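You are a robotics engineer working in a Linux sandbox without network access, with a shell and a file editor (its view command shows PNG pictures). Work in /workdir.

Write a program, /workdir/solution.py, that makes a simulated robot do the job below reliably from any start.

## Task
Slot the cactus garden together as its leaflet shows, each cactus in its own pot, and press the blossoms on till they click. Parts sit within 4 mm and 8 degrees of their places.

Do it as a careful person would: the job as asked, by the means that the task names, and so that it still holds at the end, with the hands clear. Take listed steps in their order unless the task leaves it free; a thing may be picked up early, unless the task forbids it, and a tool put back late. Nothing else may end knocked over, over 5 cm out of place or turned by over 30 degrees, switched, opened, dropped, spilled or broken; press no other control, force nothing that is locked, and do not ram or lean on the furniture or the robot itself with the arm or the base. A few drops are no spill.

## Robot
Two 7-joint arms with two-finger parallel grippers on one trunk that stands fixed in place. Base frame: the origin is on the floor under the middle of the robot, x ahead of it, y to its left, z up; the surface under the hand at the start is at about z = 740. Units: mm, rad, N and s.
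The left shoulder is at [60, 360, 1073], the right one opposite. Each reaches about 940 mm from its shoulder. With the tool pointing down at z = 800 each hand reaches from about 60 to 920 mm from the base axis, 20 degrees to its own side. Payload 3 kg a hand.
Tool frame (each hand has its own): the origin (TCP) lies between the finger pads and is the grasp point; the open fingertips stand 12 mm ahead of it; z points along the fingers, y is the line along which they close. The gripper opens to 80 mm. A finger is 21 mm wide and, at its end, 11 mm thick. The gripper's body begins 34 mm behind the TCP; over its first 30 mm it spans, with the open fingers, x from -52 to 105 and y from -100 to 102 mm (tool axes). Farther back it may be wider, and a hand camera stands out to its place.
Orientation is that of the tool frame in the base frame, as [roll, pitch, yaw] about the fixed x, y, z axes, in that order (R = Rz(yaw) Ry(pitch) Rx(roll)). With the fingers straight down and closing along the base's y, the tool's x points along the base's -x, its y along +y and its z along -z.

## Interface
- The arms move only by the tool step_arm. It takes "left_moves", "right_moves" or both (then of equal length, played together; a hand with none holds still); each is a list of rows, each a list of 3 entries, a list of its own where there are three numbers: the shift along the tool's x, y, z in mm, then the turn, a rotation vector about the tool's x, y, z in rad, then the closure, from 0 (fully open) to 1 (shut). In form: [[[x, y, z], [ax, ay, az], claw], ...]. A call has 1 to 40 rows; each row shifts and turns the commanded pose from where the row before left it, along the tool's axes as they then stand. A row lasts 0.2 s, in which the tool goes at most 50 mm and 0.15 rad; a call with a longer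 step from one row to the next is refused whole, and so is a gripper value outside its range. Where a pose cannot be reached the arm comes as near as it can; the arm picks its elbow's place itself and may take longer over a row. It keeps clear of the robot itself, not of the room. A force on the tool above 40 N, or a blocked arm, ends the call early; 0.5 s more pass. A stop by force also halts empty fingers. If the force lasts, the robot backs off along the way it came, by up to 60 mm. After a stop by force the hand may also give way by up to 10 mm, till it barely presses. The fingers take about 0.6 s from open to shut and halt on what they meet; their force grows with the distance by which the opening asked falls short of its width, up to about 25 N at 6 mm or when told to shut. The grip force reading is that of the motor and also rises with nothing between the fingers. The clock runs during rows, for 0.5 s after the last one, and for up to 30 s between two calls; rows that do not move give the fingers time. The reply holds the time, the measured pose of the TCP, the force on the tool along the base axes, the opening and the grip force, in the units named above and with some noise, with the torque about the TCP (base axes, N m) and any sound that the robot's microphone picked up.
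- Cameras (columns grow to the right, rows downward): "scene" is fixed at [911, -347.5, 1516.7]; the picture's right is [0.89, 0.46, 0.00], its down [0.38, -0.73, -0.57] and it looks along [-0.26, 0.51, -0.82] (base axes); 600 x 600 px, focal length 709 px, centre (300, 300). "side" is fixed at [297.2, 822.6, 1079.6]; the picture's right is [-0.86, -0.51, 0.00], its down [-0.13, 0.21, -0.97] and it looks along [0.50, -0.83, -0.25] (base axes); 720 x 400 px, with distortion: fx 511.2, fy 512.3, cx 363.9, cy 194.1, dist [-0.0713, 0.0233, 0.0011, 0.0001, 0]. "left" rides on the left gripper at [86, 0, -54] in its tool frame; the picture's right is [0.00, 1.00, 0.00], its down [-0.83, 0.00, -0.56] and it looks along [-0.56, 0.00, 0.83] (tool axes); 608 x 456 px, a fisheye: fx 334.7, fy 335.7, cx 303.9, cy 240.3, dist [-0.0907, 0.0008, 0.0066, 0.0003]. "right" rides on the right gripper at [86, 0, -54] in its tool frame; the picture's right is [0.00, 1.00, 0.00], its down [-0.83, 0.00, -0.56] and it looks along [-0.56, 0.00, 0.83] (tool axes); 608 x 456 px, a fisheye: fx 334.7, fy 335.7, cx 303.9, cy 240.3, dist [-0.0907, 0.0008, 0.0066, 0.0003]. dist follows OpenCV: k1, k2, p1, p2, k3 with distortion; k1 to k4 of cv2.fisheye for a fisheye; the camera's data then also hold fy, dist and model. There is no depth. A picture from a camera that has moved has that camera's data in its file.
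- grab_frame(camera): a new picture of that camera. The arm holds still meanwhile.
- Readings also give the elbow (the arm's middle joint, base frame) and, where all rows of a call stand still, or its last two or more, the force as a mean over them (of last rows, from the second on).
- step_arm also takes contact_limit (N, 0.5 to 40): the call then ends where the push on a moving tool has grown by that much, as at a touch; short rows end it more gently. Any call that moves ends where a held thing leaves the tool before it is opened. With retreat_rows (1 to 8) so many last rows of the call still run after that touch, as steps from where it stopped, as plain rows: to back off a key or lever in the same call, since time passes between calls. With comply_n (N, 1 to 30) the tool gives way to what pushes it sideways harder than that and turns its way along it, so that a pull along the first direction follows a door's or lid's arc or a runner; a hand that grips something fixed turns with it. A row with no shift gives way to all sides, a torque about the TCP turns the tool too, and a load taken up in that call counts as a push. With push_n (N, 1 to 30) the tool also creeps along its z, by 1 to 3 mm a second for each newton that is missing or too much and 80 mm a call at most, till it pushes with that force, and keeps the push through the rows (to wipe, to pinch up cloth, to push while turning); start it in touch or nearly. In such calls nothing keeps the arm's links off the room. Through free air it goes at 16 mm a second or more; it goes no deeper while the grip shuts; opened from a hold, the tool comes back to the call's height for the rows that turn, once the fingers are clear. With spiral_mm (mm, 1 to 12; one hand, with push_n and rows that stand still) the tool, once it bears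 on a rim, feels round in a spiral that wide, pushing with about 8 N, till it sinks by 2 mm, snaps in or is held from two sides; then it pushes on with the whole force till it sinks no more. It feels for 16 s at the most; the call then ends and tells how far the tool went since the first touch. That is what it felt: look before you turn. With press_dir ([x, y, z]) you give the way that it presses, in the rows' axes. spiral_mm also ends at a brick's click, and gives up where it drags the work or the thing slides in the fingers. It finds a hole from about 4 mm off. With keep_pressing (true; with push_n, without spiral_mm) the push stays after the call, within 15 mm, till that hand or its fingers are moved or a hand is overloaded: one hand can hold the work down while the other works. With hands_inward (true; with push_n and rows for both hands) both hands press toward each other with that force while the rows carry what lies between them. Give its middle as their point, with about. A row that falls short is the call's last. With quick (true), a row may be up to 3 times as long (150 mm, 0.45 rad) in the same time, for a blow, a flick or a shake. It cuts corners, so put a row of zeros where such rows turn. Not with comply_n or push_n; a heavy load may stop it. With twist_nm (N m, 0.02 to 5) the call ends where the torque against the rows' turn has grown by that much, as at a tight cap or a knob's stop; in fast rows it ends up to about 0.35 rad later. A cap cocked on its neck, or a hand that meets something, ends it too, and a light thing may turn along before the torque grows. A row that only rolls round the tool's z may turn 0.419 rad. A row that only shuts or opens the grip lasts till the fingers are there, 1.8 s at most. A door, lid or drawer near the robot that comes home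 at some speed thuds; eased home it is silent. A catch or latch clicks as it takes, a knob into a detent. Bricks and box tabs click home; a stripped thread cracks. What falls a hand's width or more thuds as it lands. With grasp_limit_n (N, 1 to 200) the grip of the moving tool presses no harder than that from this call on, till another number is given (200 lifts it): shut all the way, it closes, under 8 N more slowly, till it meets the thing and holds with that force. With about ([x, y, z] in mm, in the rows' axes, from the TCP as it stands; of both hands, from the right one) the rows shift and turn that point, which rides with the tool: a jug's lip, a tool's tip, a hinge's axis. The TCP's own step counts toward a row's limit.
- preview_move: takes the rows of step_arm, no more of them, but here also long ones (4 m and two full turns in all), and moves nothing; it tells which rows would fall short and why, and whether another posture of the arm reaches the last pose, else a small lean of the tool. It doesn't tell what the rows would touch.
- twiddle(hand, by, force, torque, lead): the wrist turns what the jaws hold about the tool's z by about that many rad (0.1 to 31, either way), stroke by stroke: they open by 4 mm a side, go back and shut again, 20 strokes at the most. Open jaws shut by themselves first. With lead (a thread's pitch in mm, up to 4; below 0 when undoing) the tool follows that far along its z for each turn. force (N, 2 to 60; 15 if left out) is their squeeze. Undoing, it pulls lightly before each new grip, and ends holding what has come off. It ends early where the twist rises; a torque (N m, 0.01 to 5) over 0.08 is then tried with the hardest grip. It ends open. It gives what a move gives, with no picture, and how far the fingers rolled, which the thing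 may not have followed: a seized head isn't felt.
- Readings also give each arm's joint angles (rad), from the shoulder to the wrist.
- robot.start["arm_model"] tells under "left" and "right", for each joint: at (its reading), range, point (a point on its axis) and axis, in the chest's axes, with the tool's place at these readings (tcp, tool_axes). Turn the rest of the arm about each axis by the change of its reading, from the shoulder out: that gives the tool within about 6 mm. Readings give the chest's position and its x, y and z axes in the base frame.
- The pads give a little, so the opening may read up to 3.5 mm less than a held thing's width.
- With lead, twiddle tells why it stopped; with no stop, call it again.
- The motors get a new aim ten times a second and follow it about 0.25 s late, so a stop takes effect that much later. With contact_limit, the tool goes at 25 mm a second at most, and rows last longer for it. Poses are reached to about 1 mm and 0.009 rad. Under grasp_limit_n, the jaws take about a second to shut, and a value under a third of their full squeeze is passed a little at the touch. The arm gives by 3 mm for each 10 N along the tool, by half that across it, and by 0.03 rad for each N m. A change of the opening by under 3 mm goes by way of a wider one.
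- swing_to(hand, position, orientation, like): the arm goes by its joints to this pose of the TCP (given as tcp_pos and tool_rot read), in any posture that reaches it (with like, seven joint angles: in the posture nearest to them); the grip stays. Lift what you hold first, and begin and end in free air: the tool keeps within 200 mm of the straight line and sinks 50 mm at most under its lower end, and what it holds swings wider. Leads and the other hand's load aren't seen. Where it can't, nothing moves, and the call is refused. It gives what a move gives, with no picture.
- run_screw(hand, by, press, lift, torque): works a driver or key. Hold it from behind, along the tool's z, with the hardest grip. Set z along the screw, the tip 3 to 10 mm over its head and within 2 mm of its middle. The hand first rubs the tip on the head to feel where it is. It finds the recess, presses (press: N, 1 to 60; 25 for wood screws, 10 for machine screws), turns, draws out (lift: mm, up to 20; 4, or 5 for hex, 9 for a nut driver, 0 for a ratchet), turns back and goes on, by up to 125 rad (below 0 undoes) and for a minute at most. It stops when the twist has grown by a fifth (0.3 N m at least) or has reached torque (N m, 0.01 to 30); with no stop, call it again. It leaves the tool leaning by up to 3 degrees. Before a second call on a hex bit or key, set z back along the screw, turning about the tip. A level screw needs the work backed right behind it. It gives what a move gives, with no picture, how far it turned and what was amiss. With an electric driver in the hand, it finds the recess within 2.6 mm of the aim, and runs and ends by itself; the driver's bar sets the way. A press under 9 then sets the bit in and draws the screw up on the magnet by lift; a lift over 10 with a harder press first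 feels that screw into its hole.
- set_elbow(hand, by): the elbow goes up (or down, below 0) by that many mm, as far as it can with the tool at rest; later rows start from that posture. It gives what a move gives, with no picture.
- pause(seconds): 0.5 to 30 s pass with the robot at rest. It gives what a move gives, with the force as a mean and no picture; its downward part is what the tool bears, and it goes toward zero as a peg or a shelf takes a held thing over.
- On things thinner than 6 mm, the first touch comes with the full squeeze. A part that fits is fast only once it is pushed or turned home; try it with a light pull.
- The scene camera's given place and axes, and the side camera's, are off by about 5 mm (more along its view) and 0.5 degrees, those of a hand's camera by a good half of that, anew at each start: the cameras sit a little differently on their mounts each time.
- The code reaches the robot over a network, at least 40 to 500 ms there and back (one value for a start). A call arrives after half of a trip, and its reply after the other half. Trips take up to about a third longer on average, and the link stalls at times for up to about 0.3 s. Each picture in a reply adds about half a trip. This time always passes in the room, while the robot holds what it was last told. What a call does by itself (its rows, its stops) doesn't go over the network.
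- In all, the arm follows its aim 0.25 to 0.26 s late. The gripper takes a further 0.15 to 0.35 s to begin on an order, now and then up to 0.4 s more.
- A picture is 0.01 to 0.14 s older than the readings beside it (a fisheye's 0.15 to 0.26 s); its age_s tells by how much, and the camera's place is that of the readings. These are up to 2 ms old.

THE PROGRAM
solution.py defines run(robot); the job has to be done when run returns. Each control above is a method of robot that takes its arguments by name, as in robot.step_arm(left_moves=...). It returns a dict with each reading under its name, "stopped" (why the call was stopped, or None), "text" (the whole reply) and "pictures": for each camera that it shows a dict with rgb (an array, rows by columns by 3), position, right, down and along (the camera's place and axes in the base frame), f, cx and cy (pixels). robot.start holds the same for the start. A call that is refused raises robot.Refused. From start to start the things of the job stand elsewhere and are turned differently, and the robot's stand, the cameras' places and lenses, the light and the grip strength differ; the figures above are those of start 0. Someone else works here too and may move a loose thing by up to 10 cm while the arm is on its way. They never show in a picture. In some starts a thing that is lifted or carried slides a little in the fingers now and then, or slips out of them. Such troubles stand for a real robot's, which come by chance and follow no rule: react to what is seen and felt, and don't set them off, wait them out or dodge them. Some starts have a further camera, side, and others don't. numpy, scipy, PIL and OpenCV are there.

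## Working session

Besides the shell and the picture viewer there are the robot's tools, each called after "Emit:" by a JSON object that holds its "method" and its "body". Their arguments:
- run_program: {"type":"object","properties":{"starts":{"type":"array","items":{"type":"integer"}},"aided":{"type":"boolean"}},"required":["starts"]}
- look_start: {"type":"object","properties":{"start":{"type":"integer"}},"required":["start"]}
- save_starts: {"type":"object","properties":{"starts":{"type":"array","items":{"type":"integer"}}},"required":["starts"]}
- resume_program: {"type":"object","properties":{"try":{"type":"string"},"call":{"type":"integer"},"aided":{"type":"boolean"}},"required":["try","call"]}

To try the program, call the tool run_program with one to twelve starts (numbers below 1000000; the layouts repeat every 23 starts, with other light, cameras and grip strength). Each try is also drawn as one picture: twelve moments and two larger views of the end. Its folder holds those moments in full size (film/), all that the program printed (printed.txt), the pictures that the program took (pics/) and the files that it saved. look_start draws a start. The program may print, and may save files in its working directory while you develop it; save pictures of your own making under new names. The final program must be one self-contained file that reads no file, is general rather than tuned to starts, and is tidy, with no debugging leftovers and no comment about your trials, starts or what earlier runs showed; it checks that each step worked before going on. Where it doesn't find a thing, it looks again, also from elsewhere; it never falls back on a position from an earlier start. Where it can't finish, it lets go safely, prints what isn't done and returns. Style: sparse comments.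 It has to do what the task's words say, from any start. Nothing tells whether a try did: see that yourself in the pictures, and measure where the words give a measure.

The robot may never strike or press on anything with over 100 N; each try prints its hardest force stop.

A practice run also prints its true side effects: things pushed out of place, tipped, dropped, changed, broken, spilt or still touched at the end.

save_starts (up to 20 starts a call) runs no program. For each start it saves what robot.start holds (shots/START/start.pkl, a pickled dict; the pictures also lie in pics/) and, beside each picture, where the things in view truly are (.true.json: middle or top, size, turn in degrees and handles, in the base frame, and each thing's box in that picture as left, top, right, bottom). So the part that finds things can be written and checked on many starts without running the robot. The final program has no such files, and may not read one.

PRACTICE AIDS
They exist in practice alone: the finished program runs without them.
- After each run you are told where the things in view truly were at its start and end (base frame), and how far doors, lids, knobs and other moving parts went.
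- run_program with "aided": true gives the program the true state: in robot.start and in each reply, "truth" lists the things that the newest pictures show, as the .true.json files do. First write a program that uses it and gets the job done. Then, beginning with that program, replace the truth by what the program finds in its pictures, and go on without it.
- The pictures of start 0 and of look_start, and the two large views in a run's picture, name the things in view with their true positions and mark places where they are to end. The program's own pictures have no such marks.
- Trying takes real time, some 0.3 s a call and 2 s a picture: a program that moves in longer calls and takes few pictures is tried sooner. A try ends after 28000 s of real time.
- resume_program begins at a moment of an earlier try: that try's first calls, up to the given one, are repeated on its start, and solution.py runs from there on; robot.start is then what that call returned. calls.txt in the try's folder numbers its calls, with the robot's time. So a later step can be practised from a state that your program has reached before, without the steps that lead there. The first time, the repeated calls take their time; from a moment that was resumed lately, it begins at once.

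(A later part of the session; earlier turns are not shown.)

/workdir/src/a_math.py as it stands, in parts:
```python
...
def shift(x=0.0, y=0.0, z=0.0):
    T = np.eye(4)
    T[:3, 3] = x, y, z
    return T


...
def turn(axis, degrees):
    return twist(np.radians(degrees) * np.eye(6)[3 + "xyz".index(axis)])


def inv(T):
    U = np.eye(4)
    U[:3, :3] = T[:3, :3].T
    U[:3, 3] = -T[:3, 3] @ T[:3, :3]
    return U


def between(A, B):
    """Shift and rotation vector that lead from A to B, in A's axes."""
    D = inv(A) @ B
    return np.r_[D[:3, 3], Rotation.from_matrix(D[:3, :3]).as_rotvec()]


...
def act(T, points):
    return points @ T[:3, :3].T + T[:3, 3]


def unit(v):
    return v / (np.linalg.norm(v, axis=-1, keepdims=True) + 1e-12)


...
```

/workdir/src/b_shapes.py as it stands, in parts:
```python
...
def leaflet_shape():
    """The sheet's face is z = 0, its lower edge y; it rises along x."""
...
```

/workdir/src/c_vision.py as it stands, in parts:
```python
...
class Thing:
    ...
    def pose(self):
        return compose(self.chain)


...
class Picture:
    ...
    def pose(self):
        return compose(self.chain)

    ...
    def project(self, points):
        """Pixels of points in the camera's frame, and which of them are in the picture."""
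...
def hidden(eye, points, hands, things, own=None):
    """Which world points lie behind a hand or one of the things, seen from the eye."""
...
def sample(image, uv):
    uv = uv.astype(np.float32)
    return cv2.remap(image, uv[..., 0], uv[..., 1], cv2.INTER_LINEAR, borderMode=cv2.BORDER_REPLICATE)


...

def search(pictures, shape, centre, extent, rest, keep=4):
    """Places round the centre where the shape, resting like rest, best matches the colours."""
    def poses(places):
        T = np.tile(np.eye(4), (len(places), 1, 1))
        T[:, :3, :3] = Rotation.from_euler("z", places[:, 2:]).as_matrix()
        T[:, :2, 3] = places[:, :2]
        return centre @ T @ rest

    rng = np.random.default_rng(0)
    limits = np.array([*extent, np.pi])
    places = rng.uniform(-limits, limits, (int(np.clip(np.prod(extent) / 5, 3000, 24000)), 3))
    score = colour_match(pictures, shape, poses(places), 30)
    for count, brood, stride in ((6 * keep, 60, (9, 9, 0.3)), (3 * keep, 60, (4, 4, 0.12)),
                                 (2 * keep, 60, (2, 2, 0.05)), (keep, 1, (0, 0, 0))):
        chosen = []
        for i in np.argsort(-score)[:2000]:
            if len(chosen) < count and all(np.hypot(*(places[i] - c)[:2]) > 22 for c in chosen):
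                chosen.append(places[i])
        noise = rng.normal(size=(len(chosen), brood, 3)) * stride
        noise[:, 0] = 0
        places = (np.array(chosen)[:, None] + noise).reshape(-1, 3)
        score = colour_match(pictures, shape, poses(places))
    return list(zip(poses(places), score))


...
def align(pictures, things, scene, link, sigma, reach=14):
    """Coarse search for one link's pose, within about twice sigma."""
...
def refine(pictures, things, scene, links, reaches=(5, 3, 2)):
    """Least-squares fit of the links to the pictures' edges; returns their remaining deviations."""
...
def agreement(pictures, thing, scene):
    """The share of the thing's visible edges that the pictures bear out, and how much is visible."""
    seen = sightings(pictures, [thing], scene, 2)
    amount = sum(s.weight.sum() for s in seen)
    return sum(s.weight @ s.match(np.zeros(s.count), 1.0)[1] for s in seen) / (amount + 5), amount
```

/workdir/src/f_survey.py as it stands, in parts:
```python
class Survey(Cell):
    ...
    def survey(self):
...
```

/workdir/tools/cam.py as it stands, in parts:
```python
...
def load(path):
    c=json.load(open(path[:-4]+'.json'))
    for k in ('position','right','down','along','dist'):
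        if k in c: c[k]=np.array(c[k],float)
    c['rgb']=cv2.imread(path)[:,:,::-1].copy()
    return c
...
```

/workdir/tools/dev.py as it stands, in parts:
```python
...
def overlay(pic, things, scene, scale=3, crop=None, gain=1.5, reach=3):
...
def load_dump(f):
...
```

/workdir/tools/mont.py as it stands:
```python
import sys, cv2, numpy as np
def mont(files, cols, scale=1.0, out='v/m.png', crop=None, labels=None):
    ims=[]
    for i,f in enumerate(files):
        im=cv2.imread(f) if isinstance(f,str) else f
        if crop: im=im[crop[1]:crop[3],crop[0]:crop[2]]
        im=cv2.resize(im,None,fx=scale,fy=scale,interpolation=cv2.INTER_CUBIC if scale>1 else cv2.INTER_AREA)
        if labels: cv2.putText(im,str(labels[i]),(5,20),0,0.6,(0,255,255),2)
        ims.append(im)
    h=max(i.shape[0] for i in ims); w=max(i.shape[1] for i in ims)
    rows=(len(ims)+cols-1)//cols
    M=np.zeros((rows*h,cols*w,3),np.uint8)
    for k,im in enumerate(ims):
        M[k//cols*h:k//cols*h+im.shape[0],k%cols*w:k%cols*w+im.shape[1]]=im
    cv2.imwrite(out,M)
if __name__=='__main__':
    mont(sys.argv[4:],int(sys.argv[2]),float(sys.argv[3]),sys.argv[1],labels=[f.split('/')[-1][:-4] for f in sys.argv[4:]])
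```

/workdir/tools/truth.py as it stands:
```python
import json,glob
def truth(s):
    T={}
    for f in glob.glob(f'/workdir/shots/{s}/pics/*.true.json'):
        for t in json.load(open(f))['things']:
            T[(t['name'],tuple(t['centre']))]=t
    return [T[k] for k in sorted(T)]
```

View /workdir/v/a.png

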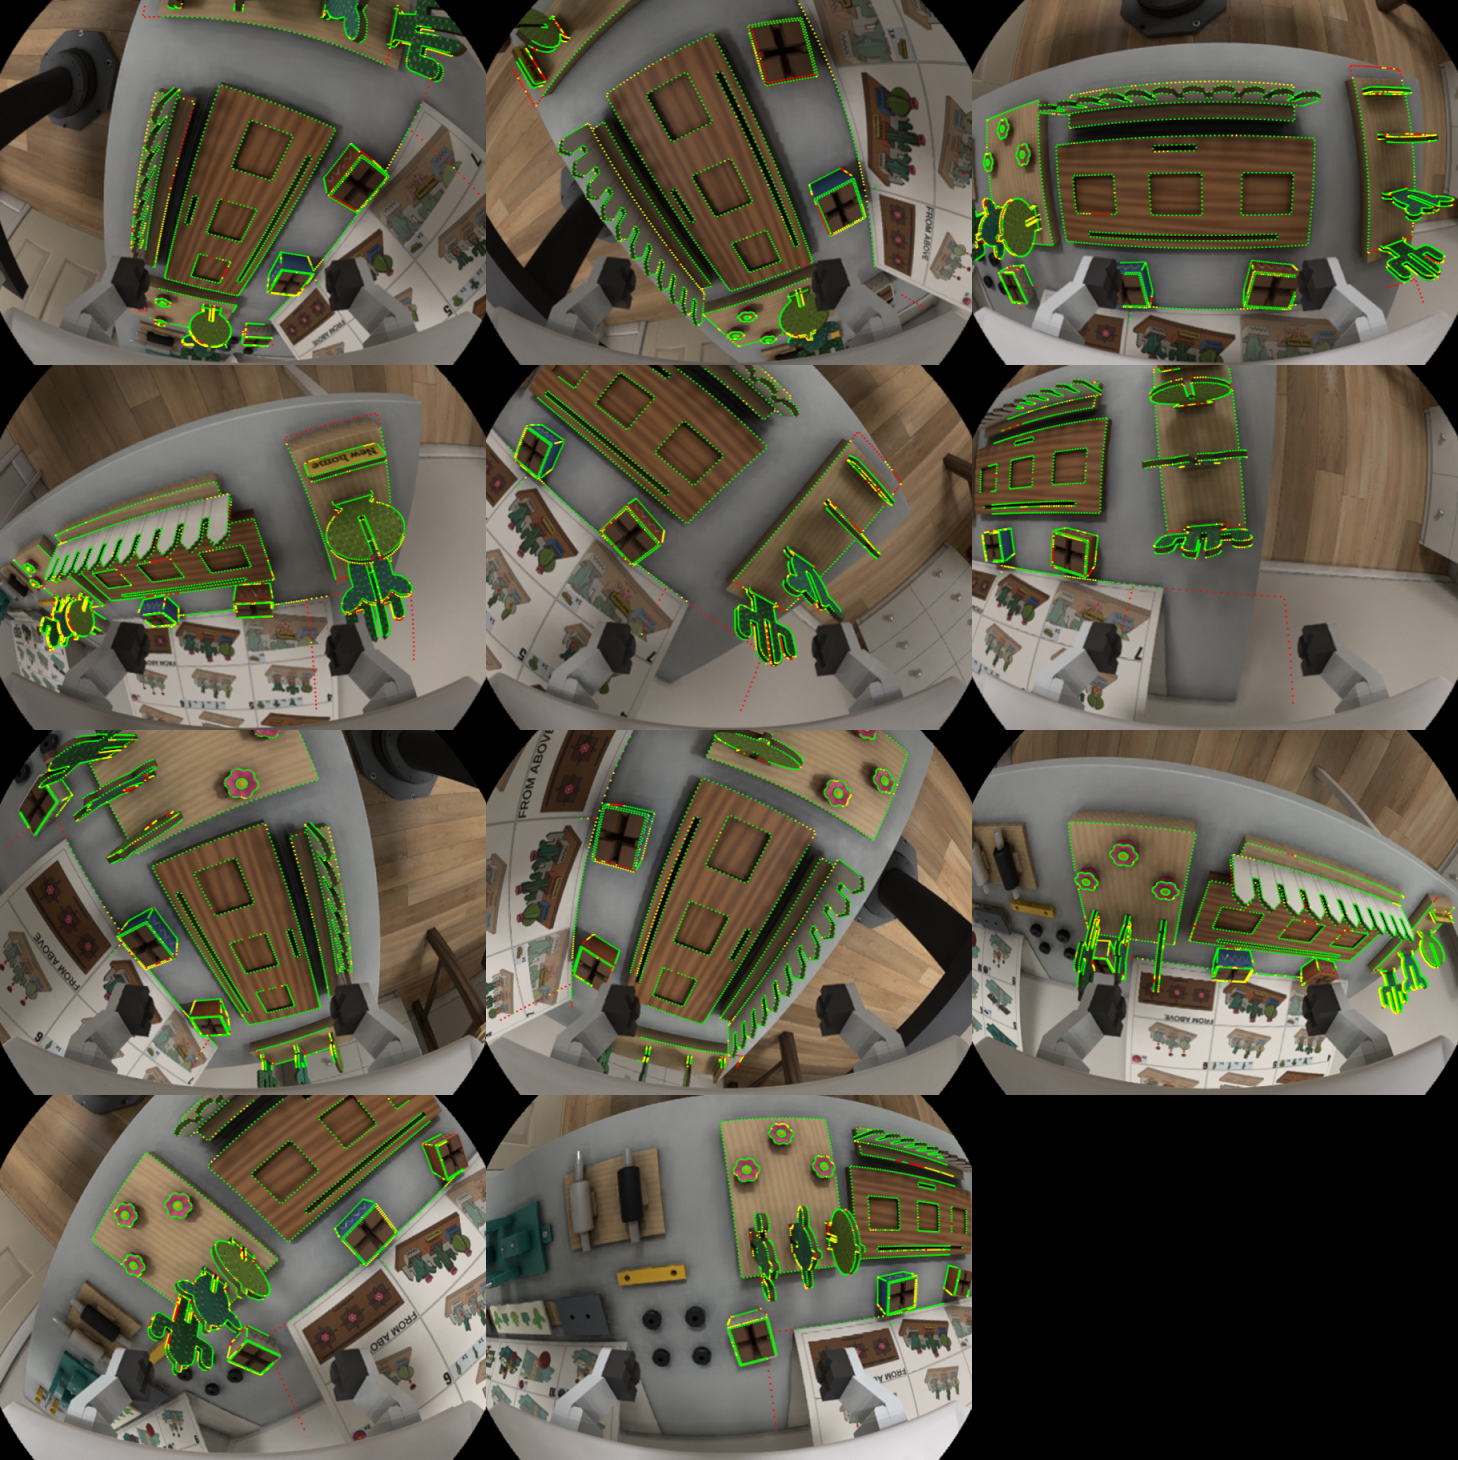

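```bash
cd /workdir && python3 - <<'EOF'
s=open('src/c_vision.py').read()
s=s.replace('''def search(pictures''','''def edge_match(pictures, edges, poses):
    """The mean contrast across the edges in the pictures, for each of many poses."""
    total, count = np.zeros(len(poses)), np.zeros(len(poses))
    for picture in pictures:
        local = inv(picture.pose) @ poses
        turned = local[:, :3, :3].transpose(0, 2, 1)
        points = edges[:, :3] @ turned + local[:, None, :3, 3]
        uv, seen = picture.project(points)
        across = unit(picture.project(points + edges[:, 3:6] @ turned)[0] - uv)[..., ::-1] * (3, -3)
        a, b = sample(picture.rgb, uv + across), sample(picture.rgb, uv - across)
        contrast = np.linalg.norm(a - b, axis=2) / ((a + b).mean(2) + 50)
        total += (seen * np.minimum(contrast, 0.2)).sum(1)
        count += seen.sum(1)
    return 5 * total / (count + len(edges))


def search(pictures''')
open('src/c_vision.py','w').write(s)
EOF
cat > /tmp/t3.py <<'EOF'
exec(open('/workdir/tools/dev.py').read())
things,pics,mounts=load_dump('runs/010_start0/survey.pkl')
sh=leaflet_shape()
L=Thing('l',sh,shift(846,135,744)@turn('y',-60)); L.link.sigma=np.r_[5,10,10,.03,.03,.03]
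sc=[t for n,t in things.items() if 'leaf' not in n]+[L]
align(pics,[L],sc,L.link,L.link.sigma*.5,28); refine(pics,[L],sc,[L.link]); print(L.pose[:3,3],between(L.link.mean,L.pose)*57, agreement(pics,L,sc))
ys=np.arange(-800,800,3.)
side=sh.edges[np.abs(sh.edges[:,3])>.9]
sc_=edge_match(pics,side,np.array([L.pose@shift(y=y) for y in ys]))
o=[i for i in np.argsort(-sc_) if 0<i<len(ys)-1 and sc_[i]>=sc_[i-1] and sc_[i]>=sc_[i+1]][:12]
print([(int(ys[i]),round(sc_[i],2)) for i in o])
for sg in (1,-1):
  one=side[side[:,1]*sg>0]
  sc_=edge_match(pics,one,np.array([L.pose@shift(y=y) for y in ys]))
  o=[i for i in np.argsort(-sc_) if 0<i<len(ys)-1 and sc_[i]>=sc_[i-1] and sc_[i]>=sc_[i+1]][:12]
  print([(int(ys[i]),round(sc_[i],2)) for i in o])
ims=[overlay(p,[L],sc,1,gain=1.3) for p in (pics[0],pics[1],pics[5],pics[-1])]
mont(ims,2,0.9,'v/a.png')
EOF
python3 /tmp/t3.py
```

```text
[845.78 134.86 744.13] [ 0.02 -8.11 14.57 -0.08 -0.05 -0.14] (np.float64(0.5369151186691566), np.float64(641.616528151622))
[(1, np.float64(0.58)), (-419, np.float64(0.52)), (-635, np.float64(0.52)), (-215, np.float64(0.49)), (-281, np.float64(0.48)), (-146, np.float64(0.42)), (-239, np.float64(0.4)), (-140, np.float64(0.4)), (-275, np.float64(0.4)), (-338, np.float64(0.4)), (-251, np.float64(0.39)), (274, np.float64(0.39))]
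[(-419, np.float64(0.64)), (-635, np.float64(0.56)), (-146, np.float64(0.56)), (-140, np.float64(0.54)), (1, np.float64(0.53)), (-281, np.float64(0.52)), (-251, np.float64(0.45)), (-218, np.float64(0.45)), (-716, np.float64(0.44)), (-407, np.float64(0.43)), (-764, np.float64(0.42)), (-236, np.float64(0.42))]
[(1, np.float64(0.64)), (-215, np.float64(0.56)), (274, np.float64(0.56)), (280, np.float64(0.54)), (421, np.float64(0.53)), (139, np.float64(0.52)), (169, np.float64(0.45)), (202, np.float64(0.45)), (-296, np.float64(0.44)), (-506, np.float64(0.44)), (13, np.float64(0.43)), (-344, np.float64(0.42))]
```

View /workdir/v/a.png

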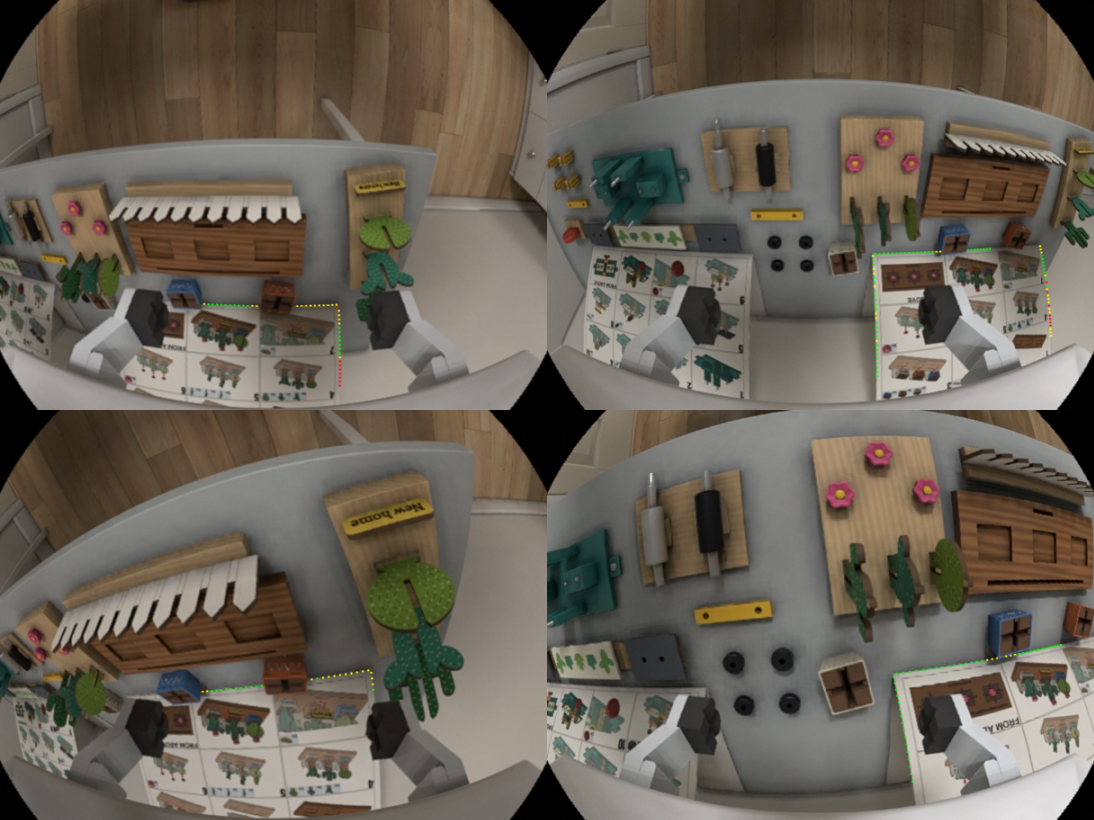

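Emit:
{"method": "run_program", "body": {"starts": [10,3,7,14], "aided": true}}

```text
start 10: the program crashed; ended at 23 s after 16 calls; force stops 1, the hardest at 40 N; side effects: none; picture: runs/011_start10/film.png
truly, at the start (base frame, mm): garden base middle [580.0, -219.0, 748.0], turned -45.0 degrees; picket fence middle [484.0, -264.0, 780.0], turned -46.0 degrees; yellow sign middle [352.0, -132.0, 768.0], turned -36.0 degrees; blue pot middle [844.0, -319.0, 756.0], turned 144.0 degrees; broad round cactus half middle [381.0, -92.0, 789.0], turned -36.0 degrees; pegged round cactus half middle [718.0, -318.0, 793.0], turned 45.0 degrees; orange pot middle [530.0, 103.0, 756.0], turned -126.0 degrees; broad tall cactus half middle [458.0, 14.0, 801.0], turned -36.0 degrees; pegged tall cactus half middle [775.0, -375.0, 806.0], turned 45.0 degrees; cream pot middle [608.0, -115.0, 756.0], turned -44.0 degrees; broad paddle cactus half middle [420.0, -39.0, 793.0], turned -36.0 degrees; pegged paddle cactus half middle [747.0, -347.0, 796.0], turned 45.0 degrees; pink blossom middle [666.0, -372.0, 769.0], turned 45.0 degrees; pink blossom middle [723.0, -428.0, 769.0], turned 45.0 degrees; pink blossom middle [668.0, -426.0, 769.0], turned 45.0 degrees; fence block middle [484.0, -264.0, 748.0], turned -46.0 degrees
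truly, at the end (base frame, mm): garden base middle [580.0, -219.0, 748.0], turned -45.0 degrees; picket fence middle [484.0, -264.0, 780.0], turned -46.0 degrees; yellow sign middle [352.0, -132.0, 768.0], turned -36.0 degrees; blue pot middle [844.0, -319.0, 756.0], turned 144.0 degrees; broad round cactus half middle [381.0, -92.0, 789.0], turned -36.0 degrees; pegged round cactus half middle [718.0, -318.0, 793.0], turned 45.0 degrees; orange pot middle [530.0, 103.0, 756.0], turned -126.0 degrees; broad tall cactus half middle [458.0, 14.0, 801.0], turned -36.0 degrees; pegged tall cactus half middle [775.0, -375.0, 806.0], turned 45.0 degrees; cream pot middle [608.0, -115.0, 756.0], turned -44.0 degrees; broad paddle cactus half middle [420.0, -39.0, 793.0], turned -36.0 degrees; pegged paddle cactus half middle [747.0, -347.0, 796.0], turned 45.0 degrees; pink blossom middle [666.0, -372.0, 769.0], turned 45.0 degrees; pink blossom middle [723.0, -428.0, 769.0], turned 45.0 degrees; pink blossom middle [668.0, -426.0, 769.0], turned 45.0 degrees; fence block middle [484.0, -264.0, 748.0], turned -46.0 degrees
find base [0.7, 0.54, 0.49, 0.44] [ 577.37 -220.41  741.88]
Traceback (most recent call last):
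  File "solution.py", line 937, in run
    c.survey()
    ~~~~~~~~^^
  File "solution.py", line 854, in survey
    self.park(self.other(arm))
    ~~~~~~~~~^^^^^^^^^^^^^^^^^
  File "solution.py", line 782, in park
    if gap(arm.pose, arm.rest)[0] > 20 and not self.travel(arm, arm.rest):
                                               ~~~~~~~~~~~^^^^^^^^^^^^^^^
  File "solution.py", line 778, in travel
    raise Trouble("the %s hand was stopped on its way: %s" % (arm.side, arm.reply["stopped"]))
<run_path>.Trouble: the left hand was stopped on its way: stopped in row 9 (left hand): the force on the tool passed its limit at 40 N (the readings are from after the stop); the commanded pose is now the measured one

start 3: the program ran to its end; ended at 47 s after 40 calls; force stops 0; side effects: none; picture: runs/011_start3/film.png
truly, at the start (base frame, mm): garden base middle [707.0, 73.0, 748.0], turned -93.0 degrees; picket fence middle [599.0, 111.0, 780.0], turned -91.0 degrees; yellow sign middle [635.0, 343.0, 768.0], turned -90.0 degrees; blue pot middle [809.0, -17.0, 756.0], turned -87.0 degrees; broad round cactus half middle [685.0, 343.0, 789.0], turned -90.0 degrees; pegged round cactus half middle [763.0, -108.0, 793.0], turned -2.0 degrees; orange pot middle [812.0, 173.0, 756.0], turned -90.0 degrees; broad tall cactus half middle [814.0, 343.0, 801.0], turned -90.0 degrees; pegged tall cactus half middle [760.0, -190.0, 806.0], turned -2.0 degrees; cream pot middle [808.0, 84.0, 756.0], turned -89.0 degrees; broad paddle cactus half middle [750.0, 343.0, 793.0], turned -90.0 degrees; pegged paddle cactus half middle [762.0, -150.0, 796.0], turned -2.0 degrees; pink blossom middle [688.0, -108.0, 769.0], turned -2.0 degrees; pink blossom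 middle [685.0, -187.0, 769.0], turned -2.0 degrees; pink blossom middle [650.0, -146.0, 769.0], turned -2.0 degrees; slotted block middle [725.0, 343.0, 751.0], turned -90.0 degrees
truly, at the end (base frame, mm): garden base middle [707.0, 73.0, 748.0], turned -93.0 degrees; picket fence middle [599.0, 111.0, 780.0], turned -91.0 degrees; yellow sign middle [635.0, 343.0, 768.0], turned -90.0 degrees; blue pot middle [809.0, -17.0, 756.0], turned -87.0 degrees; broad round cactus half middle [685.0, 343.0, 789.0], turned -90.0 degrees; pegged round cactus half middle [763.0, -108.0, 793.0], turned -2.0 degrees; orange pot middle [812.0, 173.0, 756.0], turned -90.0 degrees; broad tall cactus half middle [814.0, 343.0, 801.0], turned -90.0 degrees; pegged tall cactus half middle [760.0, -190.0, 806.0], turned -2.0 degrees; cream pot middle [808.0, 84.0, 756.0], turned -89.0 degrees; broad paddle cactus half middle [750.0, 343.0, 793.0], turned -90.0 degrees; pegged paddle cactus half middle [762.0, -150.0, 796.0], turned -2.0 degrees; pink blossom middle [688.0, -108.0, 769.0], turned -2.0 degrees; pink blossom middle [685.0, -187.0, 769.0], turned -2.0 degrees; pink blossom middle [650.0, -146.0, 769.0], turned -2.0 degrees; thumb nut middle [815.0, -242.0, 747.0], turned 0.0 degrees
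find base [0.67, 0.61, 0.41, 0.41] [705.02  74.06 733.51]
find leaflet 0 [0.39, 0.15, 0.14, 0.11] [851.33  84.53 753.14]
find leaflet 1 [0.15, 0.14, 0.11] [828.36 606.93 739.85]
find fence block [0.43, 0.35, 0.33, 0.32] [599.28 111.34 739.86]
find broad rack [0.55, 0.46, 0.45, 0.38] [726.41 342.21 740.07]
find pegged rack [0.56, 0.46, 0.36, 0.31] [ 711.69 -148.46  740.04]
find fence [0.58, 0.19] [599.28 111.32 747.07]
find broad round [0.55, 0.31, 0.23, 0.2] [685.85 342.46 744.72]
find broad tall [0.55, 0.28, 0.26, 0.22] [816.34 342.6  743.63]
find broad paddle [0.54, 0.24, 0.21, 0.17] [750.85 342.27 744.64]
find pegged round [0.53, 0.22, 0.18, 0.17] [ 762.84 -108.5   744.81]
find pegged tall [0.39, 0.21, 0.17, 0.16] [ 760.31 -192.58  744.9 ]
find pegged paddle [0.26, 0.14, 0.14, 0.14] [ 761.01 -153.71  744.31]
find sign [0.53, 0.34, 0.32, 0.15] [635.89 342.21 753.23]
find blossom 0 [0.49, 0.49, 0.49, 0.49, 0.49, 0.48, 0.48, 0.48, 0.42, 0.15, 0.14, 0.1] [ 687.76 -107.66  762.11]
find blossom 1 [0.49, 0.49, 0.48, 0.48, 0.48, 0.42, 0.15, 0.14, 0.1] [ 685.13 -187.26  762.1 ]
find blossom 2 [0.48, 0.48, 0.42, 0.15, 0.14, 0.12] [ 649.67 -146.22  762.13]
find blue pot [0.57, 0.41, 0.28, 0.26, 0.22, 0.22, 0.21, 0.21] [810.54 -17.79 740.36]
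find orange pot [0.61, 0.46, 0.36, 0.29, 0.29, 0.27, 0.24, 0.19] [813.69 172.95 740.48]
find cream pot [0.68, 0.49, 0.19, 0.18, 0.18, 0.18, 0.18, 0.17] [809.97  82.92 740.67]
base [ 0.2 -0.3 -0.1] -0.3; fence [-0.   0.4  1.1] -0.6; broad round [ 0.2 -0.4  0.3] 0.3; broad tall [ 1.4 -0.3  0.3] -0.3; broad paddle [ 0.2 -0.3  0.2] 0.1; pegged round [-0.3 -0.3  0.6] 0.0; pegged tall [-0.   0.6  0.8] -0.1; pegged paddle [-0.6 -0.6  0.6] -0.6; sign [ 0.6 -0.5  0.4] 0.2; blossom 0 [-0.4  0.6  0.1] -29.3; blossom 1 [-0.  -0.2  0.1] 29.9; blossom 2 [-0.4 -0.1  0.1] -29.4; blue pot [ 0.5 -0.4  0.9] 0.1; orange pot [ 1.4 -0.   0.4] -0.1; cream pot [ 1.  -0.9  1.1] -0.1
[array([-1.39, -0.03, -5.94, -0.05, -0.11,  0.18]), array([-2.95,  1.11, -2.33, -0.53,  0.18,  0.12])] 14 22.929824422

start 7: the program ran to its end; ended at 47 s after 40 calls; force stops 0; side effects: none; picture: runs/011_start7/film.png
truly, at the start (base frame, mm): garden base middle [712.0, -14.0, 748.0], turned -89.0 degrees; picket fence middle [602.0, -39.0, 780.0], turned -99.0 degrees; yellow sign middle [602.0, 199.0, 768.0], turned -82.0 degrees; blue pot middle [812.0, -103.0, 756.0], turned -90.0 degrees; broad round cactus half middle [651.0, 205.0, 789.0], turned -82.0 degrees; pegged round cactus half middle [712.0, -200.0, 793.0], turned 10.0 degrees; orange pot middle [885.0, 246.0, 756.0], turned -109.0 degrees; broad tall cactus half middle [780.0, 223.0, 801.0], turned -82.0 degrees; pegged tall cactus half middle [726.0, -280.0, 806.0], turned 10.0 degrees; cream pot middle [812.0, -15.0, 756.0], turned -90.0 degrees; broad paddle cactus half middle [715.0, 214.0, 793.0], turned -82.0 degrees; pegged paddle cactus half middle [719.0, -241.0, 796.0], turned 10.0 degrees;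 pink blossom middle [638.0, -215.0, 769.0], turned 10.0 degrees; pink blossom middle [652.0, -293.0, 769.0], turned 10.0 degrees; pink blossom middle [609.0, -260.0, 769.0], turned 10.0 degrees; black roller middle [665.0, -394.0, 761.0], turned -90.0 degrees
truly, at the end (base frame, mm): garden base middle [712.0, -14.0, 748.0], turned -89.0 degrees; picket fence middle [602.0, -39.0, 780.0], turned -99.0 degrees; yellow sign middle [602.0, 199.0, 768.0], turned -82.0 degrees; blue pot middle [812.0, -103.0, 756.0], turned -90.0 degrees; broad round cactus half middle [651.0, 205.0, 789.0], turned -82.0 degrees; pegged round cactus half middle [712.0, -200.0, 793.0], turned 10.0 degrees; orange pot middle [885.0, 246.0, 756.0], turned -109.0 degrees; broad tall cactus half middle [780.0, 223.0, 801.0], turned -82.0 degrees; pegged tall cactus half middle [726.0, -280.0, 806.0], turned 10.0 degrees; cream pot middle [812.0, -15.0, 756.0], turned -90.0 degrees; broad paddle cactus half middle [715.0, 214.0, 793.0], turned -82.0 degrees; pegged paddle cactus half middle [719.0, -241.0, 796.0], turned 10.0 degrees; pink blossom middle [638.0, -215.0, 769.0], turned 10.0 degrees; pink blossom middle [652.0, -293.0, 769.0], turned 10.0 degrees; pink blossom middle [609.0, -260.0, 769.0], turned 10.0 degrees; thumb nut middle [815.0, -342.0, 747.0], turned 0.0 degrees
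find base [0.61, 0.55, 0.48, 0.42] [711.32 -18.37 739.68]
find leaflet 0 [0.42, 0.34, 0.29, 0.23] [846.14 -14.41 745.74]
find leaflet 1 [0.19, 0.15, 0.14] [867.64 -60.18 732.32]
find fence block [0.47, 0.37, 0.37, 0.32] [602.6  -39.1  739.53]
find broad rack [0.54, 0.45, 0.41, 0.4] [690.71 211.19 739.95]
find pegged rack [0.53, 0.42, 0.36, 0.24] [ 670.09 -249.3   739.97]
find fence [0.53, 0.19] [602.47 -39.13 746.63]
find broad round [0.63, 0.25, 0.25, 0.16] [650.85 205.58 744.01]
find broad tall [0.58, 0.3, 0.26, 0.25] [779.97 224.06 743.79]
find broad paddle [0.63, 0.29, 0.21, 0.19] [714.97 214.82 744.51]
find pegged round [0.63, 0.25, 0.25, 0.24] [ 711.46 -198.9   744.59]
find pegged tall [0.48, 0.25, 0.22, 0.2] [ 726.06 -281.8   744.78]
find pegged paddle [0.42, 0.2, 0.14, 0.13] [ 719.07 -240.5   744.59]
find sign [0.57, 0.38, 0.36, 0.17] [601.92 198.99 753.  ]
find blossom 0 [0.48, 0.48, 0.45, 0.45, 0.45, 0.45, 0.44, 0.41, 0.38, 0.22, 0.2, 0.14] [ 652.46 -292.92  762.08]
find blossom 1 [0.45, 0.45, 0.45, 0.45, 0.44, 0.38, 0.19, 0.17, 0.14] [ 609.19 -260.23  761.85]
find blossom 2 [0.45, 0.45, 0.38, 0.19, 0.17, 0.14] [ 638.37 -214.33  761.87]
find blue pot [0.59, 0.42, 0.35, 0.25, 0.22, 0.22, 0.21, 0.2] [ 812.66 -102.77  740.53]
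find orange pot [0.49, 0.37, 0.36, 0.28, 0.24, 0.19, 0.19, 0.19] [885.49 246.95 739.95]
find cream pot [0.69, 0.49, 0.32, 0.32, 0.32, 0.31, 0.3, 0.29] [812.45 -14.61 741.01]
base [ 0.1  0.7 -0.3] 0.2; fence [ 0.3 -0.1  0.7] 0.4; broad round [-0.5  0.7  0.1] 0.0; broad tall [-0.7  0.7  0.3] -0.2; broad paddle [-0.2  0.7  0.1] 0.1; pegged round [-0.4  1.   0.5] 0.3; pegged tall [-0.1  1.   0.6] 0.2; pegged paddle [0.1 0.6 0.4] 0.3; sign [-0.6 -0.2  0.3] -0.0; blossom 0 [0.3 0.3 0.1] -29.5; blossom 1 [ 0.  -0.  -0.2] -29.6; blossom 2 [ 0.1  0.9 -0.1] -29.1; blue pot [-0.1  0.6  0.9] 0.2; orange pot [-0.   0.7 -0. ] -0.3; cream pot [-0.2  0.4  1.1] 0.1
[array([-3.21, -1.47, -1.15, -0.02,  0.24, -0.36]), array([4.59, 0.97, 2.98, 0.16, 0.26, 0.24])] 14 24.446722017

start 14: the program ran to its end; ended at 46 s after 40 calls; force stops 0; side effects: none; picture: runs/011_start14/film.png
truly, at the start (base frame, mm): garden base middle [712.0, 60.0, 748.0], turned -92.0 degrees; picket fence middle [610.0, 91.0, 780.0], turned -91.0 degrees; yellow sign middle [617.0, 327.0, 768.0], turned -86.0 degrees; blue pot middle [839.0, -184.0, 756.0], turned 165.0 degrees; broad round cactus half middle [667.0, 330.0, 789.0], turned -86.0 degrees; pegged round cactus half middle [740.0, -113.0, 793.0], turned 1.0 degrees; orange pot middle [812.0, 173.0, 756.0], turned -90.0 degrees; broad tall cactus half middle [796.0, 340.0, 801.0], turned -86.0 degrees; pegged tall cactus half middle [742.0, -195.0, 806.0], turned 1.0 degrees; cream pot middle [811.0, 80.0, 756.0], turned -89.0 degrees; broad paddle cactus half middle [731.0, 335.0, 793.0], turned -86.0 degrees; pegged paddle cactus half middle [741.0, -155.0, 796.0], turned 1.0 degrees; pink blossom middle [665.0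, -116.0, 769.0], turned 1.0 degrees; pink blossom middle [667.0, -196.0, 769.0], turned 1.0 degrees; pink blossom middle [629.0, -157.0, 769.0], turned 1.0 degrees; black roller middle [665.0, -294.0, 761.0], turned -90.0 degrees
truly, at the end (base frame, mm): garden base middle [712.0, 60.0, 748.0], turned -92.0 degrees; picket fence middle [610.0, 91.0, 780.0], turned -91.0 degrees; yellow sign middle [617.0, 327.0, 768.0], turned -86.0 degrees; blue pot middle [839.0, -184.0, 756.0], turned 165.0 degrees; broad round cactus half middle [667.0, 330.0, 789.0], turned -86.0 degrees; pegged round cactus half middle [740.0, -113.0, 793.0], turned 1.0 degrees; orange pot middle [812.0, 173.0, 756.0], turned -90.0 degrees; broad tall cactus half middle [796.0, 340.0, 801.0], turned -86.0 degrees; pegged tall cactus half middle [742.0, -195.0, 806.0], turned 1.0 degrees; cream pot middle [811.0, 80.0, 756.0], turned -89.0 degrees; broad paddle cactus half middle [731.0, 335.0, 793.0], turned -86.0 degrees; pegged paddle cactus half middle [741.0, -155.0, 796.0], turned 1.0 degrees; pink blossom middle [665.0, -116.0, 769.0], turned 1.0 degrees; pink blossom middle [667.0, -196.0, 769.0], turned 1.0 degrees; pink blossom middle [629.0, -157.0, 769.0], turned 1.0 degrees; thumb nut middle [815.0, -242.0, 747.0], turned 0.0 degrees
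find base [0.64, 0.49, 0.45, 0.38] [713.09  58.   739.05]
find leaflet 0 [0.28, 0.18, 0.15, 0.15] [845.69   0.35 745.73]
find leaflet 1 [0.17, 0.15, 0.15] [868.96 343.15 739.76]
find fence block [0.45, 0.37, 0.32, 0.32] [610.04  91.6  739.78]
find broad rack [0.56, 0.47, 0.44, 0.4] [707.55 333.08 740.22]
find pegged rack [0.58, 0.47, 0.39, 0.39] [ 689.58 -156.1   740.6 ]
find fence [0.55, 0.17] [609.87  91.54 746.92]
find broad round [0.59, 0.25, 0.23, 0.18] [667.13 330.88 744.77]
find broad tall [0.57, 0.3, 0.24, 0.23] [796.96 339.49 744.57]
find broad paddle [0.55, 0.28, 0.23, 0.17] [732.12 335.83 744.82]
find pegged round [0.55, 0.21, 0.2, 0.19] [ 738.97 -113.51  744.92]
find pegged tall [0.46, 0.24, 0.21, 0.17] [ 740.02 -197.7   745.23]
find pegged paddle [0.37, 0.16, 0.15, 0.15] [ 739.52 -155.81  744.76]
find sign [0.58, 0.4, 0.4, 0.15] [617.74 327.19 753.11]
find blossom 0 [0.52, 0.52, 0.51, 0.51, 0.49, 0.48, 0.48, 0.47, 0.43, 0.13, 0.11, 0.1] [ 663.97 -116.35  762.33]
find blossom 1 [0.51, 0.51, 0.49, 0.48, 0.48, 0.47, 0.13, 0.11, 0.1] [ 665.12 -196.64  762.41]
find blossom 2 [0.48, 0.48, 0.47, 0.13, 0.11, 0.1] [ 627.67 -157.03  762.23]
find blue pot [0.49, 0.37, 0.33, 0.28, 0.25, 0.21, 0.21, 0.2] [ 837.39 -185.15  740.75]
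find orange pot [0.62, 0.45, 0.36, 0.32, 0.32, 0.31, 0.28, 0.24] [812.95 173.08 740.62]
find cream pot [0.71, 0.5, 0.32, 0.31, 0.21, 0.19, 0.15, 0.14] [810.97  79.16 741.21]
base [-1.   0.2  0.2] -0.3; fence [-0.4  0.5  1.2] 0.2; broad round [-0.3  0.6  0.5] 0.1; broad tall [ 0.5 -0.2  0.9] -0.4; broad paddle [0.6 0.5 0.3] 0.2; pegged round [-1.2 -0.2  0.8] -0.1; pegged tall [-2.1  0.5  1.1] -0.2; pegged paddle [-1.5 -0.3  0.7] -0.1; sign [ 0.1 -0.   0.6] 0.2; blossom 0 [-1.3 -0.1  0.3] 29.7; blossom 1 [-2.1 -0.1  0.4] 29.2; blossom 2 [-1.5  0.3  0.3] -29.8; blue pot [-2.2 -0.3  1.1] 0.1; orange pot [0.5 0.1 0.5] -0.1; cream pot [-0.8 -0.7  1.3] -0.3
[array([-1.96, -1.79, -0.39,  0.23,  0.12,  0.13]), array([ 0.51,  1.06, -2.39,  0.25,  0.31,  0.  ])] 14 23.568635211
```

View /workdir/runs/011_start10/film.png

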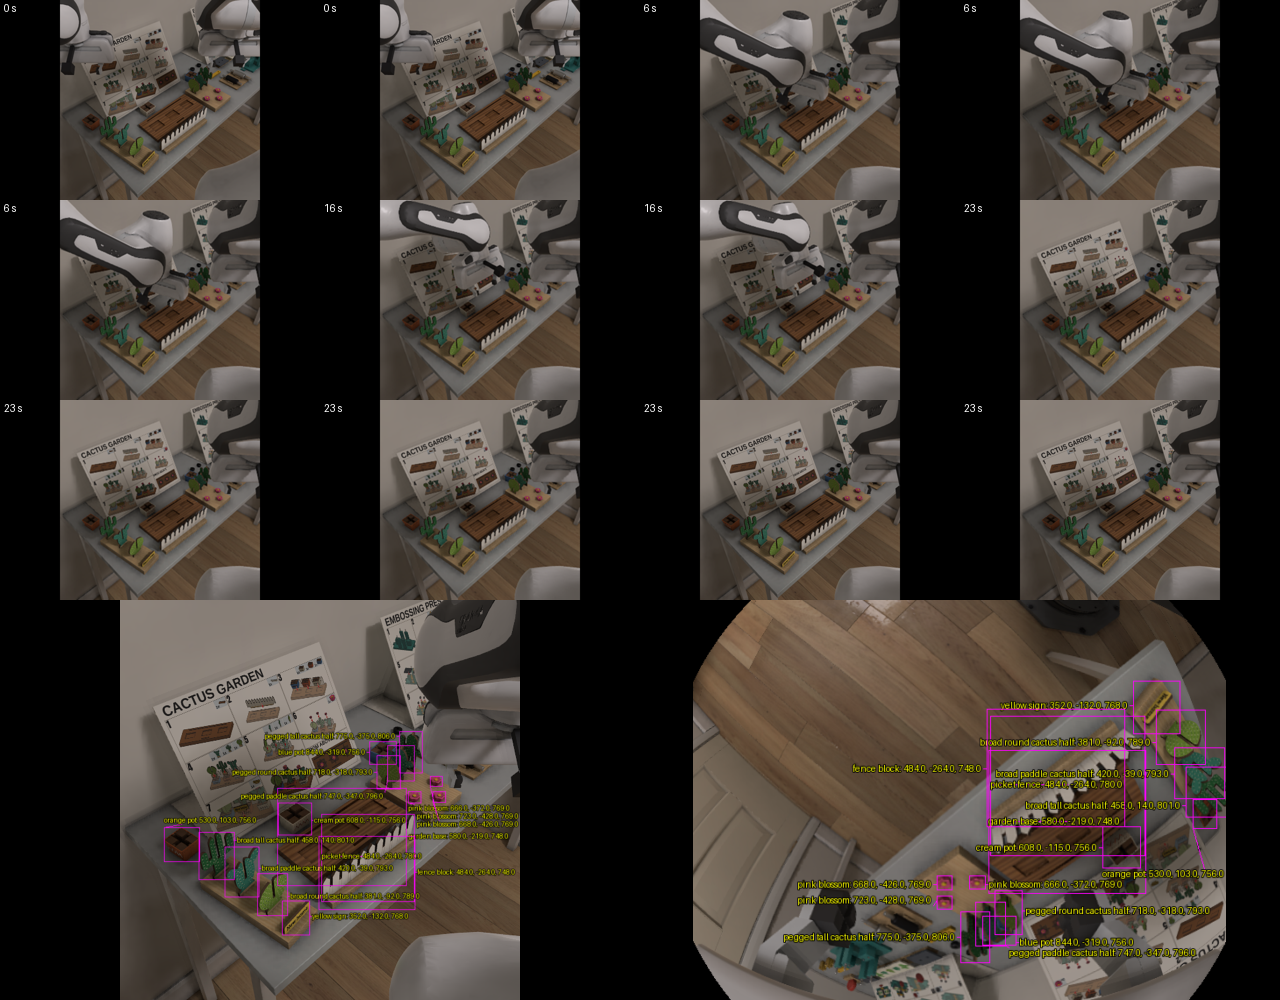

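```bash
cd /workdir; cut -c1-220 runs/011_start10/calls.txt; python3 - <<'EOF'
import pickle
for s in range(23):
    d=pickle.load(open(f'shots/{s}/start.pkl','rb'))
    print(s,d['left_tcp_pos'],d['right_tcp_pos'],d['left_tool_rot'],list(d['pictures'].keys())[-1])
EOF
```

```text
1 0.8 s preview_move
2 2.9 s step_arm
3 3.3 s preview_move
4 5.8 s step_arm
5 6.1 s grab_frame
6 6.7 s preview_move
7 9.4 s step_arm
8 9.8 s grab_frame
9 10.4 s preview_move
10 15.5 s step_arm
11 15.9 s grab_frame
12 16.5 s preview_move
13 18.9 s step_arm
14 19.3 s grab_frame
15 19.9 s preview_move
16 22.5 s step_arm
0 [509.2, 223.6, 1028.0] [577.6, -169.9, 1082.8] [-3.141, 0.001, -3.141] side
1 [607.2, 195.0, 1006.2] [577.5, -213.8, 1031.7] [-3.14, 0.0, 3.141] side
2 [626.8, 167.8, 1083.0] [517.4, -249.0, 1079.1] [-3.142, -0.001, 3.14] side
3 [596.2, 268.5, 998.0] [529.5, -152.7, 1070.3] [3.141, 0.001, 3.141] side
4 [593.6, 223.2, 1033.9] [544.9, -255.8, 989.1] [3.141, 0.0, -3.142] side
5 [528.0, 245.9, 1018.8] [593.5, -228.9, 1064.4] [3.141, 0.0, -3.14] side
6 [559.4, 285.0, 1070.1] [643.0, -209.0, 1084.1] [3.141, 0.0, 3.141] side
7 [598.8, 187.4, 1070.7] [583.9, -325.7, 1039.4] [3.14, -0.001, 3.141] side
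8 [566.3, 171.7, 1075.2] [479.1, -237.5, 1082.2] [3.14, 0.0, -3.141] side
9 [476.5, 199.4, 1002.4] [488.4, -256.4, 1054.0] [3.142, -0.001, -3.141] side
10 [480.9, 61.0, 1038.9] [556.4, -391.5, 1018.8] [3.141, 0.001, 3.142] side
11 [605.1, 243.3, 1017.9] [534.6, -322.1, 987.0] [3.141, 0.0, -3.14] side
12 [508.1, 248.7, 1062.2] [570.3, -208.1, 1011.8] [3.141, 0.0, 3.141] side
13 [567.4, 187.5, 1020.2] [606.9, -302.3, 1014.6] [-3.141, -0.001, -3.141] side
14 [520.9, 172.0, 1048.0] [593.6, -212.8, 1016.2] [3.14, 0.0, 3.14] side
15 [517.3, 212.6, 1020.5] [547.1, -270.3, 1039.3] [3.141, 0.001, 3.141] side
16 [560.2, 254.6, 1041.2] [638.1, -257.1, 992.1] [-3.141, 0.001, -3.141] side
17 [611.9, 287.8, 1046.8] [478.8, -202.0, 993.0] [3.14, 0.0, 3.141] side
18 [535.5, 132.2, 1031.6] [567.6, -287.7, 982.8] [3.141, 0.001, 3.141] side
19 [543.0, 274.6, 1084.8] [571.9, -251.1, 997.5] [-3.141, 0.0, -3.14] side
20 [511.5, 230.1, 1041.6] [575.4, -242.9, 991.4] [3.141, 0.0, -3.141] side
21 [616.9, 278.6, 1012.3] [559.2, -241.6, 1045.3] [-3.14, 0.0, 3.141] side
22 [579.6, 278.3, 1060.0] [619.3, -232.2, 1002.7] [-3.142, -0.001, 3.141] side
```

```bash
cd /workdir && cat > /tmp/t4.py <<'EOF'
exec(open('/workdir/tools/dev.py').read())
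out=[]
for r in ('010_start0','011_start3','011_start7','011_start14'):
    things,pics,mounts=load_dump(f'runs/{r}/survey.pkl')
    T=shift(846,0,744)@turn('y',-60)
    ys=np.arange(600,-900,-1.5); xs=np.arange(150,-40,-1.5)
    P=act(T,np.stack(np.broadcast_arrays(xs[:,None],ys[None,:],0),-1))
    st=[]
    for p in pics:
        uv,seen=p.project(act(inv(p.pose),P))
        v=sample(p.light,uv); v[~seen]=np.nan
        h=hidden(p.pose[:3,3],P.reshape(-1,3),p.hands,[]).reshape(seen.shape); v[h]=np.nan
        st.append(v)
    m=np.nanmedian(st,0)
    out.append(np.clip(np.nan_to_num(m,nan=-1)*160+110,0,255).astype(np.uint8))
    print(r,[round(float(np.nanmedian(m[k,300:420])),2) for k in (5,60,93,96,99,102,105,110)])
cv2.imwrite('v/a.png',np.vstack(out))
EOF
python3 /tmp/t4.py 2>&1 | grep -v Warn
```

```text
  m=np.nanmedian(st,0)
010_start0 [0.31, -0.59, 0.19, 0.07, 0.02, -0.45, -0.36, -0.33]
011_start3 [0.36, -0.5, -0.12, -0.42, -0.55, -0.59, -0.48, -0.49]
011_start7 [0.24, -0.13, 0.3, 0.38, 0.22, -0.21, -0.12, -0.01]
011_start14 [0.28, -0.56, 0.1, -0.01, -0.22, -0.49, -0.47, -0.47]
```

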